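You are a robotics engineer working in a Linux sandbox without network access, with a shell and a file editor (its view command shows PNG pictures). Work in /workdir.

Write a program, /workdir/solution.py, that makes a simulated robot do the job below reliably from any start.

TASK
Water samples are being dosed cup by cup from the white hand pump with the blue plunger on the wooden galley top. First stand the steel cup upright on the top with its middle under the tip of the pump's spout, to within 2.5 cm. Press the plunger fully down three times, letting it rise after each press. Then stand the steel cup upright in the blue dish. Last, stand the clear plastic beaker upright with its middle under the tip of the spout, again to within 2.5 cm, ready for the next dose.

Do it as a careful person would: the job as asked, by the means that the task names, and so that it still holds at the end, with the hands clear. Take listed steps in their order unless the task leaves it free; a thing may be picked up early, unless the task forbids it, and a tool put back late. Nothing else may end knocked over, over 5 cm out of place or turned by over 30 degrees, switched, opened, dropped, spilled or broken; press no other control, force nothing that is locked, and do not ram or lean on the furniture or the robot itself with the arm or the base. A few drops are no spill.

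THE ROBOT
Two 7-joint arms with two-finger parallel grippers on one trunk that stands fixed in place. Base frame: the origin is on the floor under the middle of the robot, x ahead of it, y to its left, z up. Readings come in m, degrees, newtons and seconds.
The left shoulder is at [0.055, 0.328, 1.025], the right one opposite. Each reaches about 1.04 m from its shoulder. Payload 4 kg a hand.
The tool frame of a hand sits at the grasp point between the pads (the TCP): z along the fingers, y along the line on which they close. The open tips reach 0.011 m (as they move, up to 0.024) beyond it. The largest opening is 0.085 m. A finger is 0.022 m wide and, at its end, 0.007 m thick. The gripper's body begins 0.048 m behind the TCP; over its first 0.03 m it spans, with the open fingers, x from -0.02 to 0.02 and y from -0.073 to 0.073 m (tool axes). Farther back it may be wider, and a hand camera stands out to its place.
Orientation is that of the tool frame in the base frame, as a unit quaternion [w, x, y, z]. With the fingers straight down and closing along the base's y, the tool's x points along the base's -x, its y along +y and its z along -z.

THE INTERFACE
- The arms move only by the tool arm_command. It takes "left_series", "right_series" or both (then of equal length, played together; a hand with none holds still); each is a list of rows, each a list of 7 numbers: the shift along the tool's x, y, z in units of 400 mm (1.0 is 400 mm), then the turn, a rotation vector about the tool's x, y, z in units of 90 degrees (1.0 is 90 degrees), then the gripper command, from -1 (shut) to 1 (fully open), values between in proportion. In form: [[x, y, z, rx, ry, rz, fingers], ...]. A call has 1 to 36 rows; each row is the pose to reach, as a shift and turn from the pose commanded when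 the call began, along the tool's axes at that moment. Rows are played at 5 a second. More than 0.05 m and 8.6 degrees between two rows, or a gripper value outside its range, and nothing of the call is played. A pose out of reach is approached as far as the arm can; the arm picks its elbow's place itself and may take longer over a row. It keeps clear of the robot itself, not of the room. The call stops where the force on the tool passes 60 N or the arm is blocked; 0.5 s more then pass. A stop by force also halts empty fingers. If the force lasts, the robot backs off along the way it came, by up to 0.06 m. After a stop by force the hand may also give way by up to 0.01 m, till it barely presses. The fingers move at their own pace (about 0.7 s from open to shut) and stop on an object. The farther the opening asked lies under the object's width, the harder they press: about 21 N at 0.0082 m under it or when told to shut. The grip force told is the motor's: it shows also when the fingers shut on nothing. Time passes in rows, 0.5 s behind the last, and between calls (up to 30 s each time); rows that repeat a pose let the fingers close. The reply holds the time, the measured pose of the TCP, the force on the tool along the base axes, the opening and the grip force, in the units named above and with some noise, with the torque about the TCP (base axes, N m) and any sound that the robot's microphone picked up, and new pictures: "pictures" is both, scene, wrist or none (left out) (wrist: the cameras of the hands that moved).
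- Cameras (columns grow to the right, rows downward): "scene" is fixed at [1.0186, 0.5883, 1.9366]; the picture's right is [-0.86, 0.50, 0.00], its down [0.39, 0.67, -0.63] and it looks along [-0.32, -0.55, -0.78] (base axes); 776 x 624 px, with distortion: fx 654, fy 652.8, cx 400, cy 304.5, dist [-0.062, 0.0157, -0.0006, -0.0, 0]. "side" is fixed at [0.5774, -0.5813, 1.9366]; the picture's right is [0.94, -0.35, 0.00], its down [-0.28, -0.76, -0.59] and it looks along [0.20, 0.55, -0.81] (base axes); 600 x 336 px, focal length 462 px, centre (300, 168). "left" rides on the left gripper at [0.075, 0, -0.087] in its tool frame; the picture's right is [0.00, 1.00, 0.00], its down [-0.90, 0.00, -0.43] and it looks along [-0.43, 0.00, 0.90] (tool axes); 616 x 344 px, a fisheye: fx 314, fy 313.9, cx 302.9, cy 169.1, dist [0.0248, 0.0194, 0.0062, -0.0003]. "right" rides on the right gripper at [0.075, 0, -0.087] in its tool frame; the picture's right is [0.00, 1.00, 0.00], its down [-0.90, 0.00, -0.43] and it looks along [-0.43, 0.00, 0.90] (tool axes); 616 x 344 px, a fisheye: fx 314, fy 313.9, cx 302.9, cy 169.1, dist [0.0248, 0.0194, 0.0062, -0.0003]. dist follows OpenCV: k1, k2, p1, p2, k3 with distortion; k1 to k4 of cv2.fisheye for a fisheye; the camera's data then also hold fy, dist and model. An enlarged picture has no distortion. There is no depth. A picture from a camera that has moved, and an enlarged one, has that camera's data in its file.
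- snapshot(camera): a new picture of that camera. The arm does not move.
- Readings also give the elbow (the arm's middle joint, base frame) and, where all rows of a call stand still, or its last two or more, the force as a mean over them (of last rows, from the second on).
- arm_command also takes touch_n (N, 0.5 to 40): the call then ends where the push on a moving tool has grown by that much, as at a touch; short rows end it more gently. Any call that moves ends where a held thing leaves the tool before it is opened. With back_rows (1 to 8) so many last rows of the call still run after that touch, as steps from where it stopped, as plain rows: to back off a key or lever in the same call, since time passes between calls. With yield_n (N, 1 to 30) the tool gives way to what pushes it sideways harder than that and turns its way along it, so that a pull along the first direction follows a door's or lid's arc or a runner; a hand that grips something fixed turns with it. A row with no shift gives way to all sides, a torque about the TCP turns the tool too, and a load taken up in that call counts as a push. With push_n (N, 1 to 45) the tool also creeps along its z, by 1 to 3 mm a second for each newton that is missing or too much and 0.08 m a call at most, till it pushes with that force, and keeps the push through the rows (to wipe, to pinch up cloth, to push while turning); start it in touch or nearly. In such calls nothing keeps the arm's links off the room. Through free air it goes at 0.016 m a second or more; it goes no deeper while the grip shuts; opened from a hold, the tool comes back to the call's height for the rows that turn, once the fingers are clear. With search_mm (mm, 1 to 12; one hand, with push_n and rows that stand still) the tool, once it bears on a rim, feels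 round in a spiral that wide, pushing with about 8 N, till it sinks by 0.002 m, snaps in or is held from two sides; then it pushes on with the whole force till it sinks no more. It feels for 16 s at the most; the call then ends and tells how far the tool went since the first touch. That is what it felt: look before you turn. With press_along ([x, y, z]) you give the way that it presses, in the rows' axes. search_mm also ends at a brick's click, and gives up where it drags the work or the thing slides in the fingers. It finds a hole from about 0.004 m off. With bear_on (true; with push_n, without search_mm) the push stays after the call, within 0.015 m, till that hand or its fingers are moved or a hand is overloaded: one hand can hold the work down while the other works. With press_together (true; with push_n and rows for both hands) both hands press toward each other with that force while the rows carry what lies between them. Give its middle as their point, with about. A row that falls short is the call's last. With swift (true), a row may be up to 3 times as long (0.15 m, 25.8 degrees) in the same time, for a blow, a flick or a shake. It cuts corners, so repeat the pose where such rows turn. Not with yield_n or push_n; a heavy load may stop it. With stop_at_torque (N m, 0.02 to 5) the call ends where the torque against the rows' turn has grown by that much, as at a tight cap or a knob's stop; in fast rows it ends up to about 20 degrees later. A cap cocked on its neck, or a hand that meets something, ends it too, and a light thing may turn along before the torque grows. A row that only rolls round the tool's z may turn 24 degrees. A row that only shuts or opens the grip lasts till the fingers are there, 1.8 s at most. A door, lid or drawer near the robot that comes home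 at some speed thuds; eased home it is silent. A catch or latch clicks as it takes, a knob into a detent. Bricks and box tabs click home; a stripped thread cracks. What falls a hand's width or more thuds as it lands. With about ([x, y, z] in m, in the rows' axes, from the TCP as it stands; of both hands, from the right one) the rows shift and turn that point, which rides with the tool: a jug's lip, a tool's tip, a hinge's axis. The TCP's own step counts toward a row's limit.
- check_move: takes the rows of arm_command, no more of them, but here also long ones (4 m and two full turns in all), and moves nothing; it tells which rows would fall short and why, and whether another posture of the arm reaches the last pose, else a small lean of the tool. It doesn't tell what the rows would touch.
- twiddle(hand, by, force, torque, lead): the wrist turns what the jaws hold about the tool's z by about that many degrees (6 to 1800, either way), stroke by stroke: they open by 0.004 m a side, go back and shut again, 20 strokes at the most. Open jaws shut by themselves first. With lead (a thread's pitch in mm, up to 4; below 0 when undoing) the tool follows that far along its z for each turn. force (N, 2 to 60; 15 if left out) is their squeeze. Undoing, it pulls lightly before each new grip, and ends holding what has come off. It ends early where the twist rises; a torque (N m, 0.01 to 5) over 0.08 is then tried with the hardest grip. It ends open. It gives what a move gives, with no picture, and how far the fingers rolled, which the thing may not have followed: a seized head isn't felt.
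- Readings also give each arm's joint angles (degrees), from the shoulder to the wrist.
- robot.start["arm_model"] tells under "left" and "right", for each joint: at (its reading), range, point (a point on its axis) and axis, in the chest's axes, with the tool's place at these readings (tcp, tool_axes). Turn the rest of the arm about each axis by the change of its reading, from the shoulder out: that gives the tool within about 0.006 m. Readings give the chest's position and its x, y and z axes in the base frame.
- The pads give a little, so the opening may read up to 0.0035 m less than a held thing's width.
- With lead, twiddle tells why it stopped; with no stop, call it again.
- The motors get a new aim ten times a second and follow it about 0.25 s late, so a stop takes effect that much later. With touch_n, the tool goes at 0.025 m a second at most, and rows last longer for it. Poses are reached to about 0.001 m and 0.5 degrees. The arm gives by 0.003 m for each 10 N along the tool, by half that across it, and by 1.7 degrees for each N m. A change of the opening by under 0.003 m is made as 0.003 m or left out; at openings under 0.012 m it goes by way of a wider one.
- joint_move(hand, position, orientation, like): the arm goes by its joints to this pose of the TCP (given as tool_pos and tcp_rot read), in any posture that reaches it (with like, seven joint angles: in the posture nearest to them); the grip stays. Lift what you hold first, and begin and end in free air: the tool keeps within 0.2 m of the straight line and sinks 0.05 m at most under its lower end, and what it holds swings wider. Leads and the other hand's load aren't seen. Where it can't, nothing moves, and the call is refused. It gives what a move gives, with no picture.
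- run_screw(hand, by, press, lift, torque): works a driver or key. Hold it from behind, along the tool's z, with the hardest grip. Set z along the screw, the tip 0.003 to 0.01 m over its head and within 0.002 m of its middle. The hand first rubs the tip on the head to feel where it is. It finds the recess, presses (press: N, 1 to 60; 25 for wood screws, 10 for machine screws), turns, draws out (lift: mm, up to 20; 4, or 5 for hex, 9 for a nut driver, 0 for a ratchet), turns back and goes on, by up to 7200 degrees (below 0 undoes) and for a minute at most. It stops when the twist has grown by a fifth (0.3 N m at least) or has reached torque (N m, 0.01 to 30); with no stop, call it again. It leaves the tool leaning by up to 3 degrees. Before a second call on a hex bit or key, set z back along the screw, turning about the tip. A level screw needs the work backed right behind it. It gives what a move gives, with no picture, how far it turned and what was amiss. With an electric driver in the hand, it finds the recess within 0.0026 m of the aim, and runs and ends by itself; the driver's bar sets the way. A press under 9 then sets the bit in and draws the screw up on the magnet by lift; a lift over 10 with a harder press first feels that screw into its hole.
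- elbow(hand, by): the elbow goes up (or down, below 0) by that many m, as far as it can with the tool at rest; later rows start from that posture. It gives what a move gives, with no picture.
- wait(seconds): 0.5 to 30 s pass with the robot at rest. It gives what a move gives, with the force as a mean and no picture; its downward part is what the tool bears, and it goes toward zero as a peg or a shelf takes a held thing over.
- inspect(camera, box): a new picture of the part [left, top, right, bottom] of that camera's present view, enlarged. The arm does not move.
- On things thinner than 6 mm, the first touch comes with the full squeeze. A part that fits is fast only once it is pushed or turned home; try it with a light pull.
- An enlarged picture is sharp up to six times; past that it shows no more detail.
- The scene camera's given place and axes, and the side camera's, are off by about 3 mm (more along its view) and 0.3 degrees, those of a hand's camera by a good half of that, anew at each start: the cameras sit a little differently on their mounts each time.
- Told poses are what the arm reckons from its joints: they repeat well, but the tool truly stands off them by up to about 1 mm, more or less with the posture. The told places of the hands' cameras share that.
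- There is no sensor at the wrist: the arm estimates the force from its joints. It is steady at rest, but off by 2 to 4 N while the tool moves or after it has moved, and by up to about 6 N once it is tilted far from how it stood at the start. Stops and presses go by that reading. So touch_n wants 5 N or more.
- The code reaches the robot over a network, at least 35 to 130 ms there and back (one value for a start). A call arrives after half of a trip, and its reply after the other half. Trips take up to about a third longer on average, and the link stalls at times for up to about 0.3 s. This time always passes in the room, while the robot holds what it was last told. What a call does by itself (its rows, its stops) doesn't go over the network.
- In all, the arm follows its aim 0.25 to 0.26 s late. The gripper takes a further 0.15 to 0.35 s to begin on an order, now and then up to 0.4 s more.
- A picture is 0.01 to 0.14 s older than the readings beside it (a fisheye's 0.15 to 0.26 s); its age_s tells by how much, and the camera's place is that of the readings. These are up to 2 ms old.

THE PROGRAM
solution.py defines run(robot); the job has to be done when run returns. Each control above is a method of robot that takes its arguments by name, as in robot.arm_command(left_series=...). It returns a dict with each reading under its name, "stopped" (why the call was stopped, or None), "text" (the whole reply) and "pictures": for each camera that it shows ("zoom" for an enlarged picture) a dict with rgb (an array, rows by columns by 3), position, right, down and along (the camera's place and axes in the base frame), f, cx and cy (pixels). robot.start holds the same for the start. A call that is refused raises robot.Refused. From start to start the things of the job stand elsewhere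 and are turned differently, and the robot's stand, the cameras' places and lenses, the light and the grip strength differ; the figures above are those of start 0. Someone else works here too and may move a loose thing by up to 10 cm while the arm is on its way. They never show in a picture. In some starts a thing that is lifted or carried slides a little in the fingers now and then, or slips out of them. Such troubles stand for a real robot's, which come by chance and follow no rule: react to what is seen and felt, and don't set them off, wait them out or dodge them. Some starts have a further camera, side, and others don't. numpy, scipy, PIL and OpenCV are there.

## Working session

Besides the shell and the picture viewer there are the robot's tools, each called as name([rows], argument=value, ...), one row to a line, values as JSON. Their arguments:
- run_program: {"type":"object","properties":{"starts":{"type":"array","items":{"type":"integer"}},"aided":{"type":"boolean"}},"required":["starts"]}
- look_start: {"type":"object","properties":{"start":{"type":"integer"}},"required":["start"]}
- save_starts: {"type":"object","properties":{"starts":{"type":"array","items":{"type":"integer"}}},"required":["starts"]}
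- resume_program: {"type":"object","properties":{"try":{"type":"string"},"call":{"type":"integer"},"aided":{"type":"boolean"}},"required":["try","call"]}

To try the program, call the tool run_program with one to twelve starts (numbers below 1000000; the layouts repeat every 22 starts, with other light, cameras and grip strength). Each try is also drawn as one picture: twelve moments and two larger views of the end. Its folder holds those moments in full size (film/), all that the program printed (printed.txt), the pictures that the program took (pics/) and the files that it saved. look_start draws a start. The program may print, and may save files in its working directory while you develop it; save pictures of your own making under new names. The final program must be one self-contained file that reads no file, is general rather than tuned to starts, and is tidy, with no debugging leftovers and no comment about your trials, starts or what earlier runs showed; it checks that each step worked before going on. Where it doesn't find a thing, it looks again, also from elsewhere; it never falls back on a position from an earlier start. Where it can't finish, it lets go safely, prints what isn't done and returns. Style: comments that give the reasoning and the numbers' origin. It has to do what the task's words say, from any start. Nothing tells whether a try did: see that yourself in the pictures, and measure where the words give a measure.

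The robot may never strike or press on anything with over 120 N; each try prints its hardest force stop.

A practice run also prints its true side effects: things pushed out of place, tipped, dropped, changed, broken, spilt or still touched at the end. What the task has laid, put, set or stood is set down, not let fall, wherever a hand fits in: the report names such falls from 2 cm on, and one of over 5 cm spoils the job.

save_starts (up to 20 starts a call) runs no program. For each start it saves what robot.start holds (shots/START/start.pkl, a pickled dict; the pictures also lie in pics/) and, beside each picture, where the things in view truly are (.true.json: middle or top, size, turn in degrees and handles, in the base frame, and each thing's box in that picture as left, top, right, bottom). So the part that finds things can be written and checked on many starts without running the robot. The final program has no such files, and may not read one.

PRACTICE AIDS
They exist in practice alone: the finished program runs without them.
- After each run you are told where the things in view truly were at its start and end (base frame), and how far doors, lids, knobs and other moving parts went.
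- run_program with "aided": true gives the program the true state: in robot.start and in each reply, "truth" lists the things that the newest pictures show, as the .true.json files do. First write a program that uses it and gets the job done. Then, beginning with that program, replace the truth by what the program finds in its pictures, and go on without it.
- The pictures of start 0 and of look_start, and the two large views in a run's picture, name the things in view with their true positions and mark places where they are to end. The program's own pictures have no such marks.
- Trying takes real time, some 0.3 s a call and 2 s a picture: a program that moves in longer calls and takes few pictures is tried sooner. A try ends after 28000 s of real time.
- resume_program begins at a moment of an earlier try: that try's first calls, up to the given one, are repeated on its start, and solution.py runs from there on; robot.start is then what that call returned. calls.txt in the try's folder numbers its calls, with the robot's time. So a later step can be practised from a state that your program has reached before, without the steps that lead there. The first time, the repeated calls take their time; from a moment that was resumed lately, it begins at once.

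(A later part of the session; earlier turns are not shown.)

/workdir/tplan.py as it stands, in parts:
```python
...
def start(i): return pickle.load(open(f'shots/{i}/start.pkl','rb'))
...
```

```bash
cd /workdir && ls runs; for s in 0 1 2 3 4 5 6 7 9 10 11 12; do echo "== $s"; grep -nE "MOVED|Moving the|stopped|leant|thud" runs/007_start$s/printed.txt | cut -c1-230; done; ls runs/007_start4
```

```text
003_start8
004_start8
005_start8
006_start8
007_start0
007_start1
007_start10
007_start11
007_start12
007_start2
007_start3
007_start4
007_start5
007_start6
007_start7
007_start9
== 0
23:  t 36.9 r [0.8583, -0.2514, 0.9524] F [-1.7, -0.6, 0.7] w 0.0683 20.9 q [  39   61   65   88 -126   39   88] el [ 0.36 -0.11  1.22] stopped in row 6 (right hand): the force on the tool changed by as much as was asked; the comm
78:  t 115.7 r [0.706, 0.2553, 0.9545] F [-2.1, -0.3, 0.7] w 0.0677 20.1 q [  60   62   52   69 -115   40   85] el [ 0.25 -0.01  1.22] stopped in row 6 (right hand): the force on the tool changed by as much as was asked; the comma
90:   MOVED Vessel(name='clear beaker', foot=0.032, rim=0.04, height=0.075) [ 0.611   0.057  -3.0543] [ 0.59    0.114  -3.0543]
115:  t 170.8 r [0.8577, -0.2509, 0.9517] F [-0.8, -0.9, 0.4] w 0.0762 20.6 q [ 33  54  50  88  53 -30 -81] el [ 0.35 -0.15  1.27] stopped in row 6 (right hand): the force on the tool changed by as much as was asked; the commanded
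== 1
19:  t 24.8 r [0.396, -0.8201, 0.9521] F [0.7, 0.9, 2.3] w 0.0676 38.8 q [ -67   36  -36  122  125   56 -140] el [ 0.15 -0.56  1.37] stopped in row 6 (right hand): the force on the tool changed by as much as was asked; the command
76:  t 112.9 r [0.6125, -0.2334, 0.956] F [1.5, 1.7, 2.4] w 0.0688 38.8 q [  24   39  -20  106   86   71 -138] el [ 0.3  -0.23  1.35] stopped in row 5 (right hand): the force on the tool changed by as much as was asked; the comman
100:  t 143.0 r [0.3958, -0.8182, 0.9523] F [-0.3, 1.0, 2.6] w 0.076 38.8 q [ -46   31   -7  123  128   43 -153] el [ 0.21 -0.49  1.39] stopped in row 6 (right hand): the force on the tool changed by as much as was asked; the comm
== 2
21:  t 28.4 l [0.8189, 0.3961, 0.9527] F [1.5, -0.1, 1.3] w 0.0688 22.9 q [  29   70   82   96 -132   67   88] el [0.41 0.14 1.17] stopped in row 6 (left hand): the force on the tool changed by as much as was asked; the commanded 
78:  t 107.8 l [0.5234, 0.6097, 0.9553] F [-1.0, -0.9, 0.1] w 0.0688 22.3 q [ 12  33  22 119 -90 -42  34] el [0.29 0.29 1.38] stopped in row 6 (left hand): the force on the tool changed by as much as was asked; the commanded pose 
104:  t 141.9 l [0.82, 0.3963, 0.9569] F [-0.1, -0.4, 0.4] w 0.0752 19.9 q [-26  62 -62  88 -55 -66  76] el [0.39 0.5  1.23] stopped in row 7 (left hand): the force on the tool changed by as much as was asked; the commanded pose n
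107:   MOVED Vessel(name='clear beaker', foot=0.032, rim=0.04, height=0.075) [0.8203 0.3963 0.    ] [0.834  0.404  3.1416]
129:  t 169.3 l [0.8197, 0.3947, 0.9525] F [0.7, 1.0, 2.2] w 0.0768 23.1 q [-32  60 -60  93 -51 -52  78] el [0.36 0.53 1.24] stopped in row 7 (left hand): the force on the tool changed by as much as was asked; the commanded pose n
== 3
25:  t 41.7 r [0.8589, -0.2994, 0.9522] F [-1.6, -1.2, -0.4] w 0.068 41.3 q [  26   51   42   88 -131   26  108] el [ 0.36 -0.19  1.28] stopped in row 6 (right hand): the force on the tool changed by as much as was asked; the comm
80:  t 124.4 r [0.7885, 0.2642, 0.9558] F [-3.9, -1.2, 1.4] w 0.0693 41.7 q [  45   72   53   38 -105   47   69] el [ 0.35 -0.05  1.15] stopped in row 6 (right hand): the force on the tool changed by as much as was asked; the comm
104:  t 159.4 r [0.8567, -0.3002, 0.9528] F [-0.8, -1.1, 0.8] w 0.0767 42.0 q [  35   60   64   89 -126   39   89] el [ 0.37 -0.13  1.23] stopped in row 6 (right hand): the force on the tool changed by as much as was asked; the co
== 4
21:  t 32.5 r [0.8591, -0.2988, 0.9588] F [-1.5, -2.5, 3.2] w 0.0688 24.3 q [  35   59   63   88 -125   38   88] el [ 0.36 -0.13  1.24] stopped in row 4 (right hand): the force on the tool changed by as much as was asked; the comm
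24:   MOVED Vessel(name='steel cup', foot=0.03, rim=0.036, height=0.08) [ 0.86 -0.3   0.  ] [ 0.868  -0.301  -2.0769]
77:  t 110.0 r [0.8319, 0.2428, 0.9563] F [-0.9, -1.6, 2.4] w 0.0688 25.0 q [ 38  76  52  25 -98  46  60] el [ 0.39 -0.08  1.13] stopped in row 7 (right hand): the force on the tool changed by as much as was asked; the commanded p
96:  t 138.0 r [0.6995, -0.2144, 0.9713] F [-1.0, -1.6, 2.0] w 0.0336 1.8 q [  8  32 -16 114 -49 -36  37] el [ 0.28 -0.3   1.38] stopped in row 13 (right hand): the held thing left the tool; the commanded pose is now the measured 
97:Moving the clear beaker: stopped in row 13 (right hand): the held thing left the tool; the commanded pose is now the measured one
100:   MOVED Vessel(name='clear beaker', foot=0.032, rim=0.04, height=0.075) [ 0.613  -0.128   0.7156] [ 0.794   0.073  -1.0647]
113:  t 166.2 r [0.7915, -0.0755, 0.9824] F [-0.8, -2.0, 8.6] w 0.032 10.9 q [  46   47   44   94 -131   27  109] el [ 0.28 -0.11  1.31] stopped in row 14 (right hand): the held thing left the tool; the commanded pose is now the m
114:Moving the clear beaker: stopped in row 14 (right hand): the held thing left the tool; the commanded pose is now the measured one
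117:   MOVED Vessel(name='clear beaker', foot=0.032, rim=0.04, height=0.075) [ 0.794   0.073  -1.0647] [ 0.829  -0.042  -1.2741]
137:  t 199.4 r [0.8594, -0.2985, 0.9525] F [-0.8, -2.0, 1.9] w 0.0723 25.0 q [  27   52   44   88 -130   27  106] el [ 0.36 -0.19  1.28] stopped in row 6 (right hand): the force on the tool changed by as much as was asked; the co
140:   MOVED Vessel(name='clear beaker', foot=0.032, rim=0.04, height=0.075) [ 0.86 -0.3   0.  ] [ 0.86   -0.295  -1.5708]
== 5
17:  t 26.2 r [0.629, -0.2794, 0.9714] F [-0.9, 1.7, 1.1] w 0.0637 29.8 q [  4  28 -23 125 -57 -49  34] el [ 0.26 -0.32  1.4 ] stopped in row 6 (right hand): the held thing left the tool; the commanded pose is now the measured one
18:Moving the clear beaker: stopped in row 6 (right hand): the held thing left the tool; the commanded pose is now the measured one
21:   MOVED Vessel(name='clear beaker', foot=0.032, rim=0.04, height=0.075) [ 0.691  -0.292   3.0892] [ 0.653  -0.304  -1.8151]
41:  t 60.4 r [0.8606, -0.2972, 0.9523] F [0.3, 0.5, 4.0] w 0.0691 29.4 q [ -4  52 -29  81 -68 -42  68] el [ 0.39 -0.36  1.29] stopped in row 6 (right hand): the force on the tool changed by as much as was asked; the commanded pos
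98:  t 144.1 r [0.9228, -0.0342, 0.9501] F [-2.0, 1.6, 0.1] w 0.0659 27.0 q [ 22  69  45  30 -77  53  51] el [ 0.43 -0.19  1.17] stopped in row 7 (right hand): the force on the tool changed by as much as was asked; the commanded p
124:  t 181.3 r [0.8583, -0.2996, 0.9508] F [-1.1, 2.4, 1.0] w 0.0733 29.3 q [  4  49 -12  82 -73 -32  63] el [ 0.38 -0.31  1.3 ] stopped in row 7 (right hand): the force on the tool changed by as much as was asked; the commanded 
== 6
24:  t 36.4 r [0.6285, -0.2798, 0.9525] F [-2.0, -0.9, 1.8] w 0.0762 30.5 q [  4  31 -23 126 -54 -51  31] el [ 0.28 -0.32  1.39] stopped in row 5 (right hand): the force on the tool changed by as much as was asked; the commanded p
48:  t 69.8 r [0.8585, -0.2999, 0.9523] F [-2.9, 0.4, 1.5] w 0.0687 31.2 q [ -1  47 -14  86 -54 -24  53] el [ 0.37 -0.34  1.31] stopped in row 7 (right hand): the force on the tool changed by as much as was asked; the commanded po
103:  t 150.0 r [0.9415, 0.073, 0.9555] F [-2.1, -0.5, -0.2] w 0.0683 30.4 q [ 36  73  51  34 -76  28  32] el [ 0.39 -0.1   1.14] stopped in row 6 (right hand): the force on the tool changed by as much as was asked; the commanded 
115:   MOVED Vessel(name='clear beaker', foot=0.032, rim=0.04, height=0.075) [ 0.631  -0.281   1.4661] [ 0.728  -0.269   1.4486]
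136:  t 192.3 r [0.8594, -0.2981, 0.9531] F [-1.1, -0.3, 0.8] w 0.0765 31.0 q [ -1  47 -14  86 -54 -24  53] el [ 0.37 -0.34  1.31] stopped in row 7 (right hand): the force on the tool changed by as much as was asked; the commanded
== 7
21:  t 32.2 r [0.8592, -0.2996, 0.9594] F [-1.7, -2.4, -1.4] w 0.0692 25.8 q [   5   46   -4   85  126   17 -132] el [ 0.36 -0.31  1.32] stopped in row 4 (right hand): the force on the tool changed by as much as was asked; the com
24:   MOVED Vessel(name='steel cup', foot=0.03, rim=0.036, height=0.08) [ 0.86 -0.3   0.  ] [ 0.876  -0.299   1.2217]
48:  t 69.3 r [0.8596, -0.3004, 0.96] F [-1.3, -4.0, -1.0] w 0.0688 31.3 q [  38   59   61   87 -120   24   78] el [ 0.35 -0.11  1.24] stopped in row 4 (right hand): the force on the tool changed by as much as was asked; the comma
51:   MOVED Vessel(name='steel cup', foot=0.03, rim=0.036, height=0.08) [ 0.86 -0.3   0.  ] [ 0.884  -0.303   1.2217]
73:  t 98.1 r [0.8569, -0.2994, 0.9491] F [-0.9, -2.9, -3.6] w 0.0673 30.5 q [  39   60   62   88 -122   24   77] el [ 0.35 -0.1   1.23] stopped in row 7 (right hand): the force on the tool changed by as much as was asked; the com
128:  t 179.8 r [0.6948, 0.2409, 0.9546] F [-0.6, -1.4, -1.7] w 0.0684 29.8 q [ 39  57 -25  67 -78 -38  80] el [ 0.34 -0.12  1.26] stopped in row 7 (right hand): the force on the tool changed by as much as was asked; the commanded
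154:  t 216.2 r [0.857, -0.2999, 0.9512] F [-0.4, -3.3, -1.2] w 0.077 32.6 q [  35   60   63   89 -126   38   89] el [ 0.37 -0.13  1.23] stopped in row 6 (right hand): the force on the tool changed by as much as was asked; the com
== 9
21:  t 32.1 l [0.8189, 0.3963, 0.9541] F [-0.3, 1.5, 1.9] w 0.0692 36.5 q [  1  42  18  84 -76  22  78] el [0.34 0.33 1.34] stopped in row 6 (left hand): the force on the tool changed by as much as was asked; the commanded pose no
76:  t 109.6 l [0.4252, 0.8367, 0.9628] F [1.0, 1.2, 3.6] w 0.0688 37.0 q [  -1   48   77  113 -103   35   72] el [0.38 0.35 1.3 ] stopped in row 4 (left hand): the force on the tool changed by as much as was asked; the commanded 
79:   MOVED Vessel(name='steel cup', foot=0.03, rim=0.036, height=0.08) [0.428 0.838 0.   ] [ 0.427   0.842  -2.8449]
101:  t 139.5 l [0.8185, 0.3968, 0.9532] F [1.6, -0.3, 3.2] w 0.0759 36.7 q [  29   69   81   96 -132   66   88] el [0.41 0.15 1.17] stopped in row 6 (left hand): the force on the tool changed by as much as was asked; the commande
== 10
20:  t 28.8 l [0.8187, 0.3952, 0.9623] F [1.9, -1.7, -0.7] w 0.0685 29.7 q [ -16   49  -36   89  115   47 -114] el [0.36 0.42 1.3 ] stopped in row 4 (left hand): the force on the tool changed by as much as was asked; the commanded
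23:   MOVED Vessel(name='steel cup', foot=0.03, rim=0.036, height=0.08) [0.8203 0.3963 0.    ] [0.812  0.393  0.4014]
80:  t 116.2 l [0.5327, 0.771, 0.9562] F [0.9, -1.5, -2.8] w 0.0688 29.7 q [-84  54 -66 117 -40 -50  69] el [0.08 0.66 1.28] stopped in row 6 (left hand): the force on the tool changed by as much as was asked; the commanded pose n
108:  t 159.8 l [0.8189, 0.3955, 0.9538] F [1.4, -1.8, -0.4] w 0.0756 30.0 q [-34  64 -68  93 130  57 -97] el [0.36 0.55 1.21] stopped in row 5 (left hand): the force on the tool changed by as much as was asked; the commanded pose
== 11
23:  t 41.1 r [0.8581, -0.299, 0.9521] F [0.5, -0.7, -0.3] w 0.0688 41.7 q [ -4  52 -30  81 -69 -43  69] el [ 0.39 -0.36  1.29] stopped in row 6 (right hand): the force on the tool changed by as much as was asked; the commanded po
80:  t 123.0 r [0.7778, 0.0125, 0.9555] F [2.0, -0.4, -0.9] w 0.0688 41.3 q [ 28  52 -20  75 -82 -48  70] el [ 0.36 -0.18  1.28] stopped in row 7 (right hand): the force on the tool changed by as much as was asked; the commanded p
104:  t 156.0 r [0.8586, -0.2987, 0.9515] F [2.0, -0.4, 0.8] w 0.076 42.1 q [  5  46  -4  86 -52 -19  46] el [ 0.36 -0.31  1.32] stopped in row 6 (right hand): the force on the tool changed by as much as was asked; the commanded p
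== 12
21:  t 31.1 r [0.4671, -0.7476, 0.9519] F [-1.4, 0.4, 2.9] w 0.0688 42.5 q [ -54   31  -22  128  145   45 -154] el [ 0.18 -0.5   1.39] stopped in row 5 (right hand): the force on the tool changed by as much as was asked; the comma
80:  t 121.5 r [0.7513, -0.182, 0.9569] F [1.1, -1.5, -1.5] w 0.0681 42.3 q [-17  51 -14  76 117 -51 -67] el [ 0.37 -0.43  1.29] stopped in row 5 (right hand): the force on the tool changed by as much as was asked; the commanded p
106:  t 159.2 r [0.4643, -0.7478, 0.9521] F [-3.4, -0.1, 1.2] w 0.0757 42.8 q [ -52   30  -18  128  146   43 -156] el [ 0.18 -0.5   1.39] stopped in row 6 (right hand): the force on the tool changed by as much as was asked; the co
calls.txt
film
film.png
look000.pkl
look001.pkl
look002.pkl
look003.pkl
look004.pkl
look005.pkl
look006.pkl
look007.pkl
look008.pkl
look009.pkl
look010.pkl
look011.pkl
look012.pkl
look013.pkl
look014.pkl
look015.pkl
look016.pkl
look017.pkl
look018.pkl
look019.pkl
look020.pkl
look021.pkl
look022.pkl
look023.pkl
look024.pkl
look025.pkl
look026.pkl
look027.pkl
look028.pkl
look029.pkl
look030.pkl
look031.pkl
look032.pkl
look033.pkl
look034.pkl
look035.pkl
look036.pkl
look037.pkl
look038.pkl
look039.pkl
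look040.pkl
look041.pkl
pics
printed.txt
solution.py
```

```bash
cd /workdir && sed -n 80,142p runs/007_start4/printed.txt | cut -c1-260; echo ======; sed -n 1,24p runs/007_start5/printed.txt | cut -c1-300
```

```text
   look 24 [('steel', [0.833, 0.244, 0.944], 0)]
  t 116.2 r [0.7588, 0.1332, 1.1608] F [-0.5, -0.8, 2.7] w 0.0848 0.0 q [ 44  49  55  52 -90  61  66] el [ 0.3  -0.12  1.3 ]
   look 25 [('steel', [0.833, 0.244, 0.944], 0)]
# begin right dip 30 head [0, -18] lift 0.020 cost 0.93 q [  25.   -4.  -26.  118. -111.  -44.   85.]
  t 120.1 r [0.7894, 0.0592, 1.2397] F [-2.3, -2.9, 2.8] w 0.0848 0.1 q [ 37  35  32  68 -94  33  70] el [ 0.26 -0.19  1.37]
  t 122.1 r [0.7429, -0.0018, 1.2422] F [-0.8, -2.8, 3.0] w 0.0848 0.0 q [  35   22   16   85 -101    8   76] el [ 0.2  -0.24  1.41]
  t 124.2 r [0.6257, -0.049, 1.202] F [-0.2, -3.0, 2.0] w 0.0848 0.0 q [  30    9   -4  102 -105  -17   79] el [ 0.12 -0.3   1.44]
  t 126.2 r [0.4808, -0.1289, 1.1602] F [-0.2, -2.3, -0.1] w 0.0848 0.1 q [  26   -4  -24  118 -111  -44   85] el [ 0.03 -0.35  1.44]
  t 127.0 r [0.4812, -0.127, 1.1594] F [0.4, -2.7, 0.8] w 0.0848 0.0 q [  26   -4  -24  118 -111  -44   85] el [ 0.03 -0.35  1.44]
   look 26 [('mixin', [0.613, -0.128, 0.938], 0)]
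  t 130.1 r [0.5552, -0.1275, 0.9843] F [-1.4, -0.8, 2.0] w 0.0848 0.1 q [ 24  24 -23 130 -63 -50  34] el [ 0.22 -0.27  1.41]
   look 27 [('mixin', [0.613, -0.128, 0.938], 0)]
  t 133.1 r [0.6114, -0.1276, 0.9514] F [-0.2, -1.9, -0.2] w 0.0848 0.0 q [ 20  32 -20 124 -54 -49  32] el [ 0.27 -0.26  1.38]
   look 28 [('mixin', [0.613, -0.128, 0.938], 0)]
  t 134.7 r [0.6106, -0.1278, 0.9521] F [-0.7, -0.5, 2.4] w 0.0768 24.6 q [ 21  32 -20 124 -54 -49  32] el [ 0.27 -0.26  1.38]
# delivery right dip 30 head [-8] lift 0.020 cost 0.06 q [ 21.  32. -20. 124. -54. -49.  32.]
  t 138.0 r [0.6995, -0.2144, 0.9713] F [-1.0, -1.6, 2.0] w 0.0336 1.8 q [  8  32 -16 114 -49 -36  37] el [ 0.28 -0.3   1.38] stopped in row 13 (right hand): the held thing left the tool; the commanded pose is now the measured one
Moving the clear beaker: stopped in row 13 (right hand): the held thing left the tool; the commanded pose is now the measured one
  t 140.3 r [0.6995, -0.2142, 0.9716] F [-0.3, -1.4, 0.6] w 0.0851 0.0 q [  8  32 -16 114 -49 -36  37] el [ 0.28 -0.3   1.38]
  t 145.7 r [0.5698, -0.2053, 1.1604] F [-0.8, -0.9, 1.3] w 0.0851 0.1 q [  16    0  -14  115 -108  -31   92] el [ 0.06 -0.34  1.45]
   MOVED Vessel(name='clear beaker', foot=0.032, rim=0.04, height=0.075) [ 0.613  -0.128   0.7156] [ 0.794   0.073  -1.0647]
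   look 29 [('mixin', [0.794, 0.073, 0.936], 84)]
# begin right dip 30 head [29, 2] lift 0.020 cost 0.98 q [ 63.  24.  50.  91. -68.  22.  57.]
  t 149.8 r [0.6714, -0.0975, 1.1808] F [-1.0, -1.3, 2.1] w 0.0851 0.1 q [ 40  12  18 103 -89  -4  75] el [ 0.13 -0.28  1.44]
  t 151.8 r [0.6786, 0.0094, 1.1607] F [-2.2, -3.2, 2.3] w 0.0851 0.0 q [ 61  24  47  91 -66  21  55] el [ 0.15 -0.18  1.41]
  t 152.7 r [0.6786, 0.0092, 1.1609] F [-2.0, -3.3, 2.5] w 0.0851 0.1 q [ 61  23  47  91 -66  21  56] el [ 0.15 -0.18  1.41]
   look 30 [('mixin', [0.794, 0.073, 0.936], 84)]
  t 156.4 r [0.7422, 0.0458, 0.9846] F [-1.6, -1.6, 2.0] w 0.0851 0.1 q [  52   45   39   92 -126   23  108] el [ 0.25 -0.1   1.32]
   look 31 [('mixin', [0.794, 0.073, 0.936], 84)]
  t 160.2 r [0.7917, 0.0717, 0.9514] F [-0.6, -1.8, 2.1] w 0.0851 0.1 q [  47   53   36   80 -123   21  102] el [ 0.29 -0.09  1.27]
   look 32 [('mixin', [0.794, 0.073, 0.936], 84)]
  t 162.3 r [0.7916, 0.0717, 0.9517] F [-0.3, -2.0, 2.3] w 0.0733 24.5 q [  47   53   36   80 -123   21  102] el [ 0.29 -0.09  1.28]
# delivery right dip 30 head [2] lift 0.020 cost 0.14 q [  47.   53.   36.   80. -123.   21.  102.]
  t 166.2 r [0.7915, -0.0755, 0.9824] F [-0.8, -2.0, 8.6] w 0.032 10.9 q [  46   47   44   94 -131   27  109] el [ 0.28 -0.11  1.31] stopped in row 14 (right hand): the held thing left the tool; the commanded pose is now the measured one
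Moving the clear beaker: stopped in row 14 (right hand): the held thing left the tool; the commanded pose is now the measured one
  t 168.7 r [0.7909, -0.0759, 0.9751] F [-0.5, -1.7, 1.8] w 0.0851 0.1 q [  46   47   44   94 -130   27  109] el [ 0.28 -0.11  1.31]
  t 174.7 r [0.6704, -0.1157, 1.1544] F [-0.5, -2.7, 1.5] w 0.0851 0.1 q [ 55  14  44 103 -67  12  62] el [ 0.13 -0.24  1.43]
   MOVED Vessel(name='clear beaker', foot=0.032, rim=0.04, height=0.075) [ 0.794   0.073  -1.0647] [ 0.829  -0.042  -1.2741]
   look 33 [('mixin', [0.829, -0.042, 0.936], 84)]
# begin right dip 30 head [21, 2] lift 0.020 cost 0.89 q [ 56.  22.  50.  94. -68.  20.  58.]
  t 176.6 r [0.6884, -0.1033, 1.157] F [-1.3, -1.8, 1.8] w 0.0851 0.0 q [ 54  18  45  99 -66  15  59] el [ 0.14 -0.23  1.42]
  t 177.5 r [0.7056, -0.0883, 1.1601] F [0.4, -2.0, 0.8] w 0.0851 0.0 q [ 54  21  46  94 -64  19  55] el [ 0.16 -0.21  1.42]
  t 178.3 r [0.7054, -0.0884, 1.1601] F [0.3, -2.3, 1.4] w 0.0851 0.1 q [ 53  21  45  95 -66  18  57] el [ 0.16 -0.21  1.42]
   look 34 [('mixin', [0.829, -0.042, 0.936], 84)]
  t 182.2 r [0.7751, -0.0616, 0.9847] F [-0.1, -1.8, 2.4] w 0.0851 0.1 q [  45   44   41   95 -130   25  111] el [ 0.27 -0.12  1.32]
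   look 35 [('mixin', [0.829, -0.042, 0.936], 84)]
  t 185.2 r [0.827, -0.0416, 0.9525] F [-2.5, -1.5, 2.1] w 0.0851 0.0 q [  41   52   38   84 -127   22  106] el [ 0.32 -0.12  1.28]
   look 36 [('mixin', [0.829, -0.042, 0.936], 84)]
  t 187.3 r [0.8268, -0.0416, 0.9524] F [-2.4, -1.4, 1.9] w 0.0723 24.9 q [  41   52   38   84 -127   22  106] el [ 0.32 -0.12  1.28]
# delivery right dip 30 head [2] lift 0.020 cost 0.10 q [  41.   52.   38.   84. -127.   22.  106.]
  t 190.8 r [0.808, -0.17, 0.9717] F [0.1, -1.7, 1.7] w 0.0723 24.9 q [  39   47   45   95 -132   27  110] el [ 0.3  -0.14  1.31]
   look 37 [('mixin', [0.809, -0.17, 0.955], 84)]
  t 193.8 r [0.7886, -0.2992, 0.9618] F [0.8, -0.5, 0.6] w 0.0723 24.6 q [  33   46   49  104 -137   33  115] el [ 0.32 -0.17  1.31]
   look 38 [('mixin', [0.79, -0.299, 0.946], 84)]
  t 196.8 r [0.8583, -0.2987, 0.9624] F [-0.1, -1.8, -0.4] w 0.0723 25.0 q [  26   50   43   88 -128   26  105] el [ 0.36 -0.19  1.29]
   look 39 [('mixin', [0.86, -0.298, 0.946], 84)]
  t 197.7 r [0.8588, -0.2989, 0.9597] F [-1.8, -2.0, 1.3] w 0.0723 25.1 q [  26   51   43   88 -128   26  105] el [ 0.36 -0.19  1.29]
  t 199.4 r [0.8594, -0.2985, 0.9525] F [-0.8, -2.0, 1.9] w 0.0723 25.0 q [  27   52   44   88 -130   27  106] el [ 0.36 -0.19  1.28] stopped in row 6 (right hand): the force on the tool changed by as much as was asked; the commanded pose now lies on the row's
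  t 200.6 r [0.8582, -0.2991, 0.9524] F [0.1, -2.2, 2.1] w 0.0851 0.0 q [  27   52   44   88 -129   27  105] el [ 0.36 -0.19  1.28]
  t 202.9 r [0.8018, -0.3012, 0.9847] F [-0.3, -3.5, 1.9] w 0.0851 0.1 q [  32   44   48   99 -130   29  109] el [ 0.32 -0.18  1.32]
   MOVED Vessel(name='clear beaker', foot=0.032, rim=0.04, height=0.075) [ 0.86 -0.3   0.  ] [ 0.86   -0.295  -1.5708]
   look 40 [('mixin', [0.86, -0.295, 0.936], 84)]
  t 206.7 r [0.7284, -0.3052, 1.1601] F [-1.3, -2.2, 1.1] w 0.0851 0.0 q [ 39  19  50  98 -65  19  57] el [ 0.17 -0.25  1.42]
======
# detour (Vessel(name='clear beaker', foot=0.032, rim=0.04, height=0.075), Goal(kind='galley top', spot=array([ 0.63, -0.28])))
# begin right dip 30 head [-18, -15] lift 0.020 cost 0.89 q [   3.    9.  -26.  106. -105.  -43.   86.]
  t 4.7 r [0.4937, -0.1443, 1.1772] F [1.5, -0.4, -0.2] w 0.0851 0.2 q [ 60  -3  48  96 -21  56 152] el [ 0.06 -0.35  1.44]
  t 7.2 r [0.5912, -0.0623, 1.2629] F [-0.4, 2.6, 1.0] w 0.0851 0.1 q [ 61   1  44  99 -49  24 130] el [ 0.07 -0.33  1.44]
  t 9.6 r [0.6612, -0.1269, 1.2717] F [0.2, 1.1, 0.8] w 0.0851 0.1 q [ 33   5  10 103 -74  -9 105] el [ 0.09 -0.31  1.44]
  t 12.1 r [0.6251, -0.2654, 1.1604] F [-1.6, 1.7, 3.4] w 0.0851 0.0 q [   4    9  -25  105 -106  -43   87] el [ 0.12 -0.33  1.44]
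  t 13.0 r [0.6254, -0.2649, 1.1587] F [-2.5, 1.7, 2.2] w 0.0851 0.2 q [   4    9  -25  106 -105  -43   86] el [ 0.13 -0.33  1.44]
   look 0 [('mixin', [0.751, -0.306, 0.938], 0)]
  t 16.1 r [0.6965, -0.2886, 0.9835] F [0.2, -0.8, 1.8] w 0.0851 0.0 q [  4  32 -20 112 -64 -44  45] el [ 0.28 -0.32  1.38]
   look 1 [('mixin', [0.751, -0.306, 0.938], 0)]
  t 19.2 r [0.75, -0.3055, 0.952] F [-0.9, 1.0, 1.1] w 0.0851 0.0 q [  2  40 -18 105 -59 -41  44] el [ 0.33 -0.33  1.35]
   look 2 [('mixin', [0.751, -0.306, 0.938], 0)]
  t 21.6 r [0.75, -0.3054, 0.9525] F [-1.1, 0.9, 1.2] w 0.0771 29.7 q [  2  40 -18 105 -59 -41  44] el [ 0.33 -0.33  1.35]
# delivery right dip 30 head [-15] lift 0.020 cost 0.08 q [  2.  40. -18. 105. -59. -41.  44.]
  t 23.9 r [0.6896, -0.2926, 0.9722] F [0.0, 1.3, 1.7] w 0.0771 29.8 q [  3  32 -20 115 -59 -44  41] el [ 0.28 -0.32  1.38]
   look 3 [('mixin', [0.691, -0.292, 0.957], 0)]
  t 26.2 r [0.629, -0.2794, 0.9714] F [-0.9, 1.7, 1.1] w 0.0637 29.8 q [  4  28 -23 125 -57 -49  34] el [ 0.26 -0.32  1.4 ] stopped in row 6 (right hand): the held thing left the tool; the commanded pose is now the measured one
Moving the clear beaker: stopped in row 6 (right hand): the held thing left the tool; the commanded pose is now the measured one
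  t 27.4 r [0.6289, -0.2794, 0.9718] F [-1.2, 1.2, 2.1] w 0.0851 0.1 q [  4  28 -23 125 -57 -49  34] el [ 0.26 -0.32  1.4 ]
  t 32.9 r [0.5032, -0.2459, 1.1605] F [-0.6, 0.8, 2.0] w 0.0851 0.0 q [  10   -6  -26  120 -112  -44   85] el [ 0.01 -0.35  1.44]
   MOVED Vessel(name='clear beaker', foot=0.032, rim=0.04, height=0.075) [ 0.691  -0.292   3.0892] [ 0.653  -0.304  -1.8151]
   look 4 [('mixin', [0.653, -0.304, 0.935], 85)]
# begin right dip 30 head [9, -28] lift 0.020 cost 0.62 q [ 12.  23. -51.  95. -95. -54.  88.]
  t 36.1 r [0.5601, -0.1111, 1.1638] F [-1.5, 0.1, 1.2] w 0.0851 0.1 q [  12    8  -38  107 -104  -50   86] el [ 0.12 -0.32  1.44]
```

View /workdir/runs/007_start4/film.png

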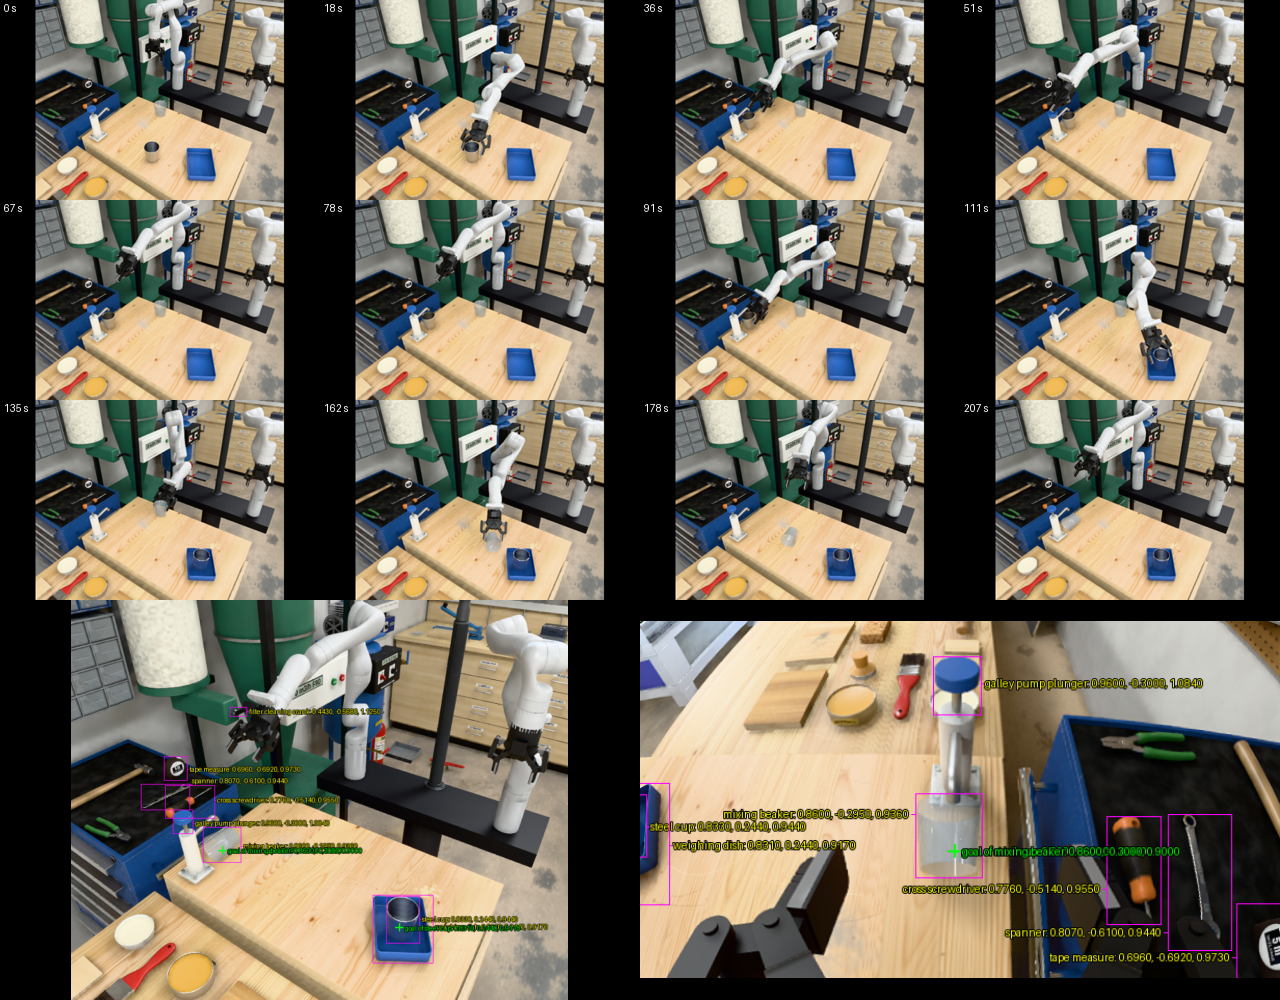

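```bash
cd /workdir && head -20 runs/007_start5/calls.txt | cut -c1-200; echo; sed -n 8,52p runs/007_start7/printed.txt | cut -c1-150; echo; sed -n 8,25p runs/007_start10/printed.txt | cut -c1-150;  echo; sed -n 8,25p runs/007_start4/printed.txt | cut -c1-150
```

```text
1 4.7 s joint_move
2 7.2 s joint_move
3 9.6 s joint_move
4 12.1 s joint_move
5 13.0 s arm_command
6 13.1 s snapshot
7 13.2 s snapshot
8 16.1 s arm_command
9 16.2 s snapshot
10 19.2 s arm_command
11 19.4 s snapshot
12 21.6 s arm_command
13 23.9 s arm_command
14 24.0 s snapshot
15 26.2 s arm_command
16 27.4 s arm_command
17 32.9 s arm_command
18 33.0 s snapshot
19 33.0 s snapshot
20 36.1 s joint_move

  t 14.7 r [0.7118, -0.0256, 0.9844] F [-0.6, -2.1, -1.6] w 0.0851 0.0 q [  21   36  -16  101  128   27 -133] el [ 0.29 -0.25  1.36]
   look 1 [('steel', [0.768, -0.011, 0.94], 0)]
  t 17.7 r [0.7663, -0.0115, 0.9517] F [-2.4, -2.0, -1.4] w 0.0851 0.1 q [  20   45  -15   91  129   25 -130] el [ 0.34 -0.23  1.32]
   look 2 [('steel', [0.768, -0.011, 0.94], 0)]
  t 19.9 r [0.7658, -0.0116, 0.9526] F [-1.8, -2.4, 0.7] w 0.0688 32.0 q [  20   45  -15   91  128   25 -130] el [ 0.34 -0.23  1.32]
# delivery right dip 30 head [-8] lift 0.020 cost 0.13 q [  20.   45.  -15.   91.  128.   25. -130.]
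  t 23.6 r [0.7775, -0.1557, 0.9723] F [-1.3, -3.7, -2.4] w 0.0696 31.6 q [  10   39  -14   98  130   26 -134] el [ 0.32 -0.29  1.35]
   look 3 [('steel', [0.78, -0.156, 0.953], 2)]
  t 26.8 r [0.7885, -0.3007, 0.9624] F [-0.3, -3.6, -2.2] w 0.0692 25.7 q [  -1   39  -13  100  135   27 -140] el [ 0.32 -0.34  1.35]
   look 4 [('steel', [0.789, -0.3, 0.95], 17)]
  t 29.9 r [0.8591, -0.2994, 0.9621] F [-2.4, -3.0, -2.7] w 0.0692 25.4 q [   5   45   -3   85  125   17 -132] el [ 0.36 -0.31  1.32]
   look 5 [('steel', [0.86, -0.299, 0.95], 18)]
  t 30.7 r [0.859, -0.2996, 0.9594] F [-2.6, -3.0, -2.2] w 0.0692 26.0 q [   5   46   -3   85  126   17 -133] el [ 0.36 -0.31  1.32]
  t 32.2 r [0.8592, -0.2996, 0.9594] F [-1.7, -2.4, -1.4] w 0.0692 25.8 q [   5   46   -4   85  126   17 -132] el [ 0.36 -0.31  1.32] stopped in row 4
  t 33.4 r [0.8592, -0.2996, 0.9592] F [-1.4, -2.3, -1.8] w 0.0851 0.0 q [   5   46   -4   85  126   17 -132] el [ 0.36 -0.31  1.32]
  t 35.8 r [0.8026, -0.2923, 0.9917] F [-0.3, -2.4, -1.1] w 0.0851 0.1 q [   6   37   -5   96  127   20 -135] el [ 0.31 -0.31  1.36]
   MOVED Vessel(name='steel cup', foot=0.03, rim=0.036, height=0.08) [ 0.86 -0.3   0.  ] [ 0.876  -0.299   1.2217]
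   look 6 [('steel', [0.876, -0.299, 0.94], 0)]
  t 39.8 r [0.7288, -0.2814, 1.1597] F [-1.3, -4.5, -1.1] w 0.0851 0.2 q [  9  17  -4  95  62  21 -70] el [ 0.18 -0.32  1.43]
   look 7 [('steel', [0.876, -0.299, 0.94], 0)]
# begin right dip 30 head [-8, 2] lift 0.020 cost 0.86 q [ 60.  37.  83.  94. -72.  29.  41.]
  t 43.3 r [0.7123, -0.3231, 1.0725] F [-1.5, -2.9, -0.8] w 0.0851 0.0 q [ 22  22  19  94  27  22 -41] el [ 0.21 -0.28  1.41]
  t 45.7 r [0.7021, -0.3315, 1.0364] F [-0.5, -3.0, -2.2] w 0.0851 0.1 q [ 34  27  40  94  -5  25 -14] el [ 0.22 -0.23  1.4 ]
  t 48.1 r [0.7177, -0.3158, 1.061] F [-1.3, -4.8, -1.4] w 0.0851 0.0 q [ 47  32  61  93 -37  27  12] el [ 0.22 -0.17  1.38]
  t 50.4 r [0.7447, -0.2806, 1.1602] F [-1.8, -2.8, -0.8] w 0.0851 0.1 q [ 60  35  80  93 -68  27  38] el [ 0.19 -0.12  1.36]
  t 51.2 r [0.7456, -0.2817, 1.1602] F [-0.7, -2.0, -1.1] w 0.0851 0.0 q [ 59  35  79  94 -69  26  40] el [ 0.19 -0.12  1.37]
   look 8 [('steel', [0.876, -0.299, 0.94], 0)]
  t 54.6 r [0.8201, -0.292, 0.9848] F [-1.9, -3.4, -1.2] w 0.0851 0.1 q [  44   54   64   94 -122   24   82] el [ 0.31 -0.1   1.27]
   look 9 [('steel', [0.876, -0.299, 0.94], 0)]
  t 57.6 r [0.8758, -0.2988, 0.9525] F [-1.2, -3.7, -1.1] w 0.0851 0.1 q [  37   60   59   83 -119   22   76] el [ 0.36 -0.12  1.23]
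   look 10 [('steel', [0.876, -0.299, 0.94], 0)]
  t 59.8 r [0.8756, -0.2988, 0.9525] F [-1.4, -3.7, -1.2] w 0.0681 31.9 q [  37   60   59   83 -119   22   76] el [ 0.36 -0.12  1.23]
# delivery right dip 30 head [-8] lift 0.020 cost 0.02 q [  37.   60.   59.   83. -119.   22.   76.]
  t 62.4 r [0.7975, -0.3002, 0.9719] F [-1.2, -4.6, -2.8] w 0.0681 30.9 q [  46   56   68  100 -128   30   86] el [ 0.31 -0.08  1.25]
   look 11 [('steel', [0.799, -0.299, 0.96], 0)]
  t 63.5 r [0.7888, -0.301, 0.9633] F [-0.1, -4.3, -2.4] w 0.0681 31.7 q [  47   57   70  102 -130   32   87] el [ 0.31 -0.07  1.25]
   look 12 [('steel', [0.79, -0.3, 0.951], 0)]
  t 67.1 r [0.8595, -0.3005, 0.9629] F [-1.0, -4.4, -2.6] w 0.0688 31.4 q [  38   58   61   87 -120   24   77] el [ 0.35 -0.11  1.24]
   look 13 [('steel', [0.861, -0.299, 0.95], 17)]
  t 68.0 r [0.8595, -0.3004, 0.9605] F [-1.5, -4.9, -2.3] w 0.0688 30.2 q [  38   59   61   87 -120   24   78] el [ 0.35 -0.11  1.24]
  t 69.3 r [0.8596, -0.3004, 0.96] F [-1.3, -4.0, -1.0] w 0.0688 31.3 q [  38   59   61   87 -120   24   78] el [ 0.35 -0.11  1.24] stopped in row 4 (
  t 70.5 r [0.8596, -0.3004, 0.96] F [-1.2, -4.0, -1.1] w 0.0851 0.1 q [  38   59   61   87 -120   24   78] el [ 0.35 -0.11  1.24]
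  t 72.8 r [0.8037, -0.2929, 0.9919] F [-0.5, -4.0, -1.5] w 0.0851 0.1 q [  46   53   67   98 -123   26   82] el [ 0.3  -0.09  1.27]
   MOVED Vessel(name='steel cup', foot=0.03, rim=0.036, height=0.08) [ 0.86 -0.3   0.  ] [ 0.884  -0.303   1.2217]
   look 14 [('steel', [0.884, -0.303, 0.94], 0)]

   look 1 [('steel', [0.52, 0.573, 0.94], 0)]
  t 14.1 l [0.519, 0.572, 0.9524] F [1.3, -1.9, -1.0] w 0.0853 0.2 q [ -29   33  -34  129  110   66 -148] el [0.25 0.44 1.38]
   look 2 [('steel', [0.52, 0.573, 0.94], 0)]
  t 16.3 l [0.5194, 0.5715, 0.9529] F [0.8, -1.5, -1.2] w 0.0676 29.8 q [ -29   33  -34  129  110   66 -148] el [0.25 0.44 1.38]
# delivery left dip 30 head [25] lift 0.020 cost 0.23 q [ -29.   33.  -34.  129.  110.   66. -148.]
  t 20.0 l [0.6344, 0.4801, 0.9733] F [0.5, -1.5, -3.3] w 0.0685 30.2 q [ -23   35  -37  118  113   60 -136] el [0.28 0.43 1.37]
   look 3 [('steel', [0.633, 0.479, 0.955], 7)]
  t 23.4 l [0.7491, 0.3886, 0.9642] F [0.8, -1.5, -0.6] w 0.0685 29.9 q [ -18   43  -39  103  119   52 -124] el [0.33 0.42 1.33]
   look 4 [('steel', [0.747, 0.388, 0.946], 7)]
  t 26.5 l [0.8182, 0.3954, 0.9643] F [1.2, -2.4, -2.4] w 0.0685 29.6 q [ -16   49  -36   89  115   47 -114] el [0.36 0.42 1.3 ]
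   look 5 [('steel', [0.817, 0.395, 0.946], 7)]
  t 27.4 l [0.8185, 0.3952, 0.9623] F [1.4, -2.3, -1.1] w 0.0685 29.0 q [ -16   49  -36   89  115   47 -115] el [0.36 0.42 1.3 ]
  t 28.8 l [0.8187, 0.3952, 0.9623] F [1.9, -1.7, -0.7] w 0.0685 29.7 q [ -16   49  -36   89  115   47 -114] el [0.36 0.42 1.3 ] stopped in row 4 (lef
  t 30.0 l [0.8185, 0.3951, 0.9619] F [1.6, -1.7, -1.5] w 0.0853 0.0 q [ -16   49  -36   89  115   48 -115] el [0.36 0.42 1.3 ]
  t 32.4 l [0.7673, 0.3713, 0.9939] F [2.1, -2.0, -2.3] w 0.0853 0.1 q [ -15   42  -38   98  112   50 -117] el [0.33 0.41 1.34]
   MOVED Vessel(name='steel cup', foot=0.03, rim=0.036, height=0.08) [0.8203 0.3963 0.    ] [0.812  0.393  0.4014]
   look 6 [('steel', [0.812, 0.393, 0.94], 0)]
  t 35.1 l [0.7009, 0.3406, 1.16] F [0.2, -1.3, -2.3] w 0.0853 0.1 q [-19  23 -47  94  83  52 -91] el [0.21 0.39 1.41]

  t 14.6 r [0.8592, 0.0204, 0.9844] F [-0.4, -0.5, 1.0] w 0.0851 0.0 q [ 52  62  58  67 -88  20  43] el [ 0.29 -0.04  1.22]
   look 1 [('steel', [0.916, 0.032, 0.94], 0)]
  t 17.6 r [0.9138, 0.0326, 0.9515] F [-1.5, -2.6, 0.5] w 0.0851 0.1 q [ 46  71  61  51 -80  24  26] el [ 0.34 -0.05  1.16]
   look 2 [('steel', [0.916, 0.032, 0.94], 0)]
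  t 19.5 r [0.9135, 0.0325, 0.9523] F [-2.0, -1.9, 0.5] w 0.0685 24.9 q [ 46  71  61  51 -80  24  26] el [ 0.34 -0.05  1.16]
# delivery right dip 30 head [2] lift 0.020 cost 0.06 q [ 46.  71.  61.  51. -80.  24.  26.]
  t 23.7 r [0.8512, -0.1333, 0.972] F [0.0, -2.6, 1.0] w 0.0685 25.0 q [  46   57   58   83 -116   25   78] el [ 0.31 -0.08  1.25]
   look 3 [('steel', [0.854, -0.133, 0.96], 0)]
  t 27.3 r [0.7887, -0.2996, 0.9626] F [-0.7, -2.7, -0.1] w 0.0688 24.2 q [  41   55   68  104 -131   44   97] el [ 0.33 -0.11  1.26]
   look 4 [('steel', [0.787, -0.3, 0.949], 12)]
  t 30.4 r [0.8591, -0.2991, 0.963] F [-1.4, -2.8, 1.0] w 0.0688 24.6 q [  35   59   63   88 -124   38   87] el [ 0.36 -0.13  1.24]
   look 5 [('steel', [0.857, -0.299, 0.95], 12)]
  t 31.2 r [0.8589, -0.299, 0.9594] F [-0.8, -2.1, 0.8] w 0.0688 24.1 q [  35   59   63   88 -124   38   88] el [ 0.36 -0.13  1.24]
  t 32.5 r [0.8591, -0.2988, 0.9588] F [-1.5, -2.5, 3.2] w 0.0688 24.3 q [  35   59   63   88 -125   38   88] el [ 0.36 -0.13  1.24] stopped in row 4 
  t 33.6 r [0.8591, -0.2988, 0.9587] F [-1.5, -2.4, 2.7] w 0.0851 0.1 q [  35   59   63   88 -125   38   88] el [ 0.36 -0.13  1.24]
  t 36.0 r [0.8031, -0.301, 0.991] F [-0.1, -1.6, 0.6] w 0.0851 0.0 q [  40   52   67   99 -124   41   92] el [ 0.32 -0.12  1.28]
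   MOVED Vessel(name='steel cup', foot=0.03, rim=0.036, height=0.08) [ 0.86 -0.3   0.  ] [ 0.868  -0.301  -2.0769]
   look 6 [('steel', [0.868, -0.301, 0.94], 0)]
```

```bash
cd /workdir && cp solution.py solution_aided.py && cat > exp_head.py <<'EOF'
import numpy as np, pickle
from scipy.spatial.transform import Rotation
np.set_printoptions(precision=4,suppress=True,linewidth=170)
class R:
    def __init__(s,robot,side):
        s.r=robot; s.side=side; s.note(robot.wait(seconds=0.5) if side+'_tool_pos' not in robot.start else robot.start); s.aim=(s.p,s.R); s.f=-1
    def note(s,r):
        s.last=r; s.p=np.array(r[s.side+'_tool_pos']); s.R=Rotation.from_quat(np.roll(r[s.side+'_tcp_rot'],-1)).as_matrix()
    def show(s,r,name='mixing beaker'):
        t=[x for x in r.get('truth',[]) if x['name']==name]
        print('t',r.get('time'),r.get(s.side+'_tool_pos'),'w',r.get(s.side+'_width'),r.get(s.side+'_grip_force'),'F',r.get(s.side+'_ft_force'),[(x['centre'],x.get('tilt'),x.get('yaw')) for x in t],str(r.get('stopped'))[:60],r.get('heard'))
    def go(s,pts,Rs=None,f=None,**k):
        if f is not None: s.f=f
        p,Rm=s.aim; Rs=Rs if Rs is not None else [Rm]*len(pts)
        rows=[list((np.array(q)-p)@Rm/0.4)+list(Rotation.from_matrix(Rm.T@Q).as_rotvec()/(np.pi/2))+[s.f] for q,Q in zip(pts,Rs)]
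        r=s.r.arm_command(**{s.side+'_series':rows},**k); s.note(r); s.aim=(np.array(pts[-1]),Rs[-1])
        if r['stopped']: s.aim=(s.p,s.R)
        return r
EOF
cat exp_head.py > solution.py; cat >> solution.py <<'EOF'
def run(robot):
    print(list(robot.start.keys()))
    a=R(robot,'right'); p0=a.p.copy(); g=np.array([0.629,-0.2794,0.972])
    for k in range(1,9):
        r=a.go([p0+(g-p0)*k/6],pictures='both'); a.show(r)
    for k in range(2):
        r=a.go([a.aim[0]]*3,pictures='both'); a.show(r)
EOF
```

```text
(no output)
```

resume_program(try="007_start5", call=14, aided=true)

```text
start 5: the program ran to its end; ended at 34 s after 10 calls; force stops 0; side effects: beaker is still touched; picture: runs/008_start5/film.png
truly, at the start (base frame, m): steel cup middle [0.724, 0.036, 0.94], turned 20.0 degrees; galley top top [0.78, 0.02, 0.9], turned -90.0 degrees; galley pump plunger middle [0.96, -0.3, 1.084], slid to -0.0 (shut 0.0, open 0.03); weighing dish middle [0.926, -0.034, 0.917], turned -94.0 degrees; mixing beaker middle [0.751, -0.306, 0.938], turned 175.0 degrees; filter cleaning crank middle [0.443, -0.568, 1.125], turned to 0.0 degrees (shut 0.0, open 360.0); dust extractor start button middle [-0.02, -0.494, 1.11], slid to -0.0 (shut 0.0, open 0.005)
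truly, at the end (base frame, m): steel cup middle [0.724, 0.036, 0.94], turned 20.0 degrees; galley top top [0.78, 0.02, 0.9], turned -90.0 degrees; galley pump plunger middle [0.96, -0.3, 1.084], slid to -0.0 (shut 0.0, open 0.03); weighing dish middle [0.926, -0.034, 0.917], turned -94.0 degrees; mixing beaker middle [0.621, -0.275, 0.94], turned -170.0 degrees; cross screwdriver middle [0.776, -0.514, 0.955], turned -176.0 degrees; filter cleaning crank middle [0.443, -0.568, 1.125], turned to 0.0 degrees (shut 0.0, open 360.0); spanner middle [0.807, -0.61, 0.944], turned 175.0 degrees; tape measure middle [0.696, -0.692, 0.973], turned 175.0 degrees
truly, parts that move: galley pump plunger slides from 0 (shut) to 30 (open) mm: -0 at the start, -0 to -0 on the way, -0 at the end; filter cleaning crank turns from 0 (shut) to 360 (open) degrees: 0 at the start, 0 to 0 on the way, 0 at the end; dust extractor start button slides from 0 (shut) to 5 (open) mm: -0 at the start, -0 to -0 on the way, -0 at the end
['stopped', 'text', 'time', 'left_tool_pos', 'left_tcp_rot', 'left_ft_force', 'left_moment', 'left_width', 'left_grip_force', 'left_joint angles', 'left_elbow', 'right_tool_pos', 'right_tcp_rot', 'right_ft_force', 'right_moment', 'right_width', 'right_grip_force', 'right_joint angles', 'right_elbow', 'chest position', 'chest axes', 'taken', 'truth', 'pictures', 'arm_model']
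t 24.8 [0.6797, -0.29, 0.9715] w 0.0771 29.8 F [-0.3, 1.6, 1.7] [([0.681, -0.29, 0.957], 0, 177.0)] None None
t 25.7 [0.6691, -0.2877, 0.9715] w 0.0771 29.5 F [-2.0, 1.1, 0.8] [([0.671, -0.288, 0.957], 0, 177.0)] None None
t 27.2 [0.6592, -0.2865, 0.9719] w 0.0776 27.6 F [-2.2, 2.0, 2.5] [([0.672, -0.286, 0.94], 5, -170.0)] None None
t 28.1 [0.6494, -0.2837, 0.972] w 0.0776 27.3 F [-2.1, 2.1, 2.0] [([0.662, -0.283, 0.941], 5, -170.0)] None None
t 28.9 [0.6392, -0.2815, 0.972] w 0.0776 27.3 F [-1.1, 0.5, 0.0] [([0.652, -0.281, 0.941], 5, -170.0)] None None
t 29.8 [0.6291, -0.2797, 0.9718] w 0.0776 27.3 F [-1.6, 1.7, 1.1] [([0.642, -0.279, 0.94], 5, -170.0)] None None
t 30.6 [0.6191, -0.2771, 0.972] w 0.0776 27.4 F [-2.0, 2.3, 0.2] [([0.632, -0.277, 0.941], 5, -170.0)] None None
t 31.5 [0.6086, -0.2754, 0.9717] w 0.0776 28.2 F [-1.2, 2.3, 2.3] [([0.622, -0.275, 0.94], 5, -170.0)] None None
t 32.7 [0.6085, -0.2756, 0.9717] w 0.0776 27.5 F [-1.3, 2.2, 2.3] [([0.621, -0.275, 0.94], 5, -170.0)] None None
t 34.0 [0.6084, -0.2757, 0.9717] w 0.0776 27.8 F [-1.6, 2.1, 2.3] [([0.621, -0.275, 0.94], 5, -170.0)] None None
```

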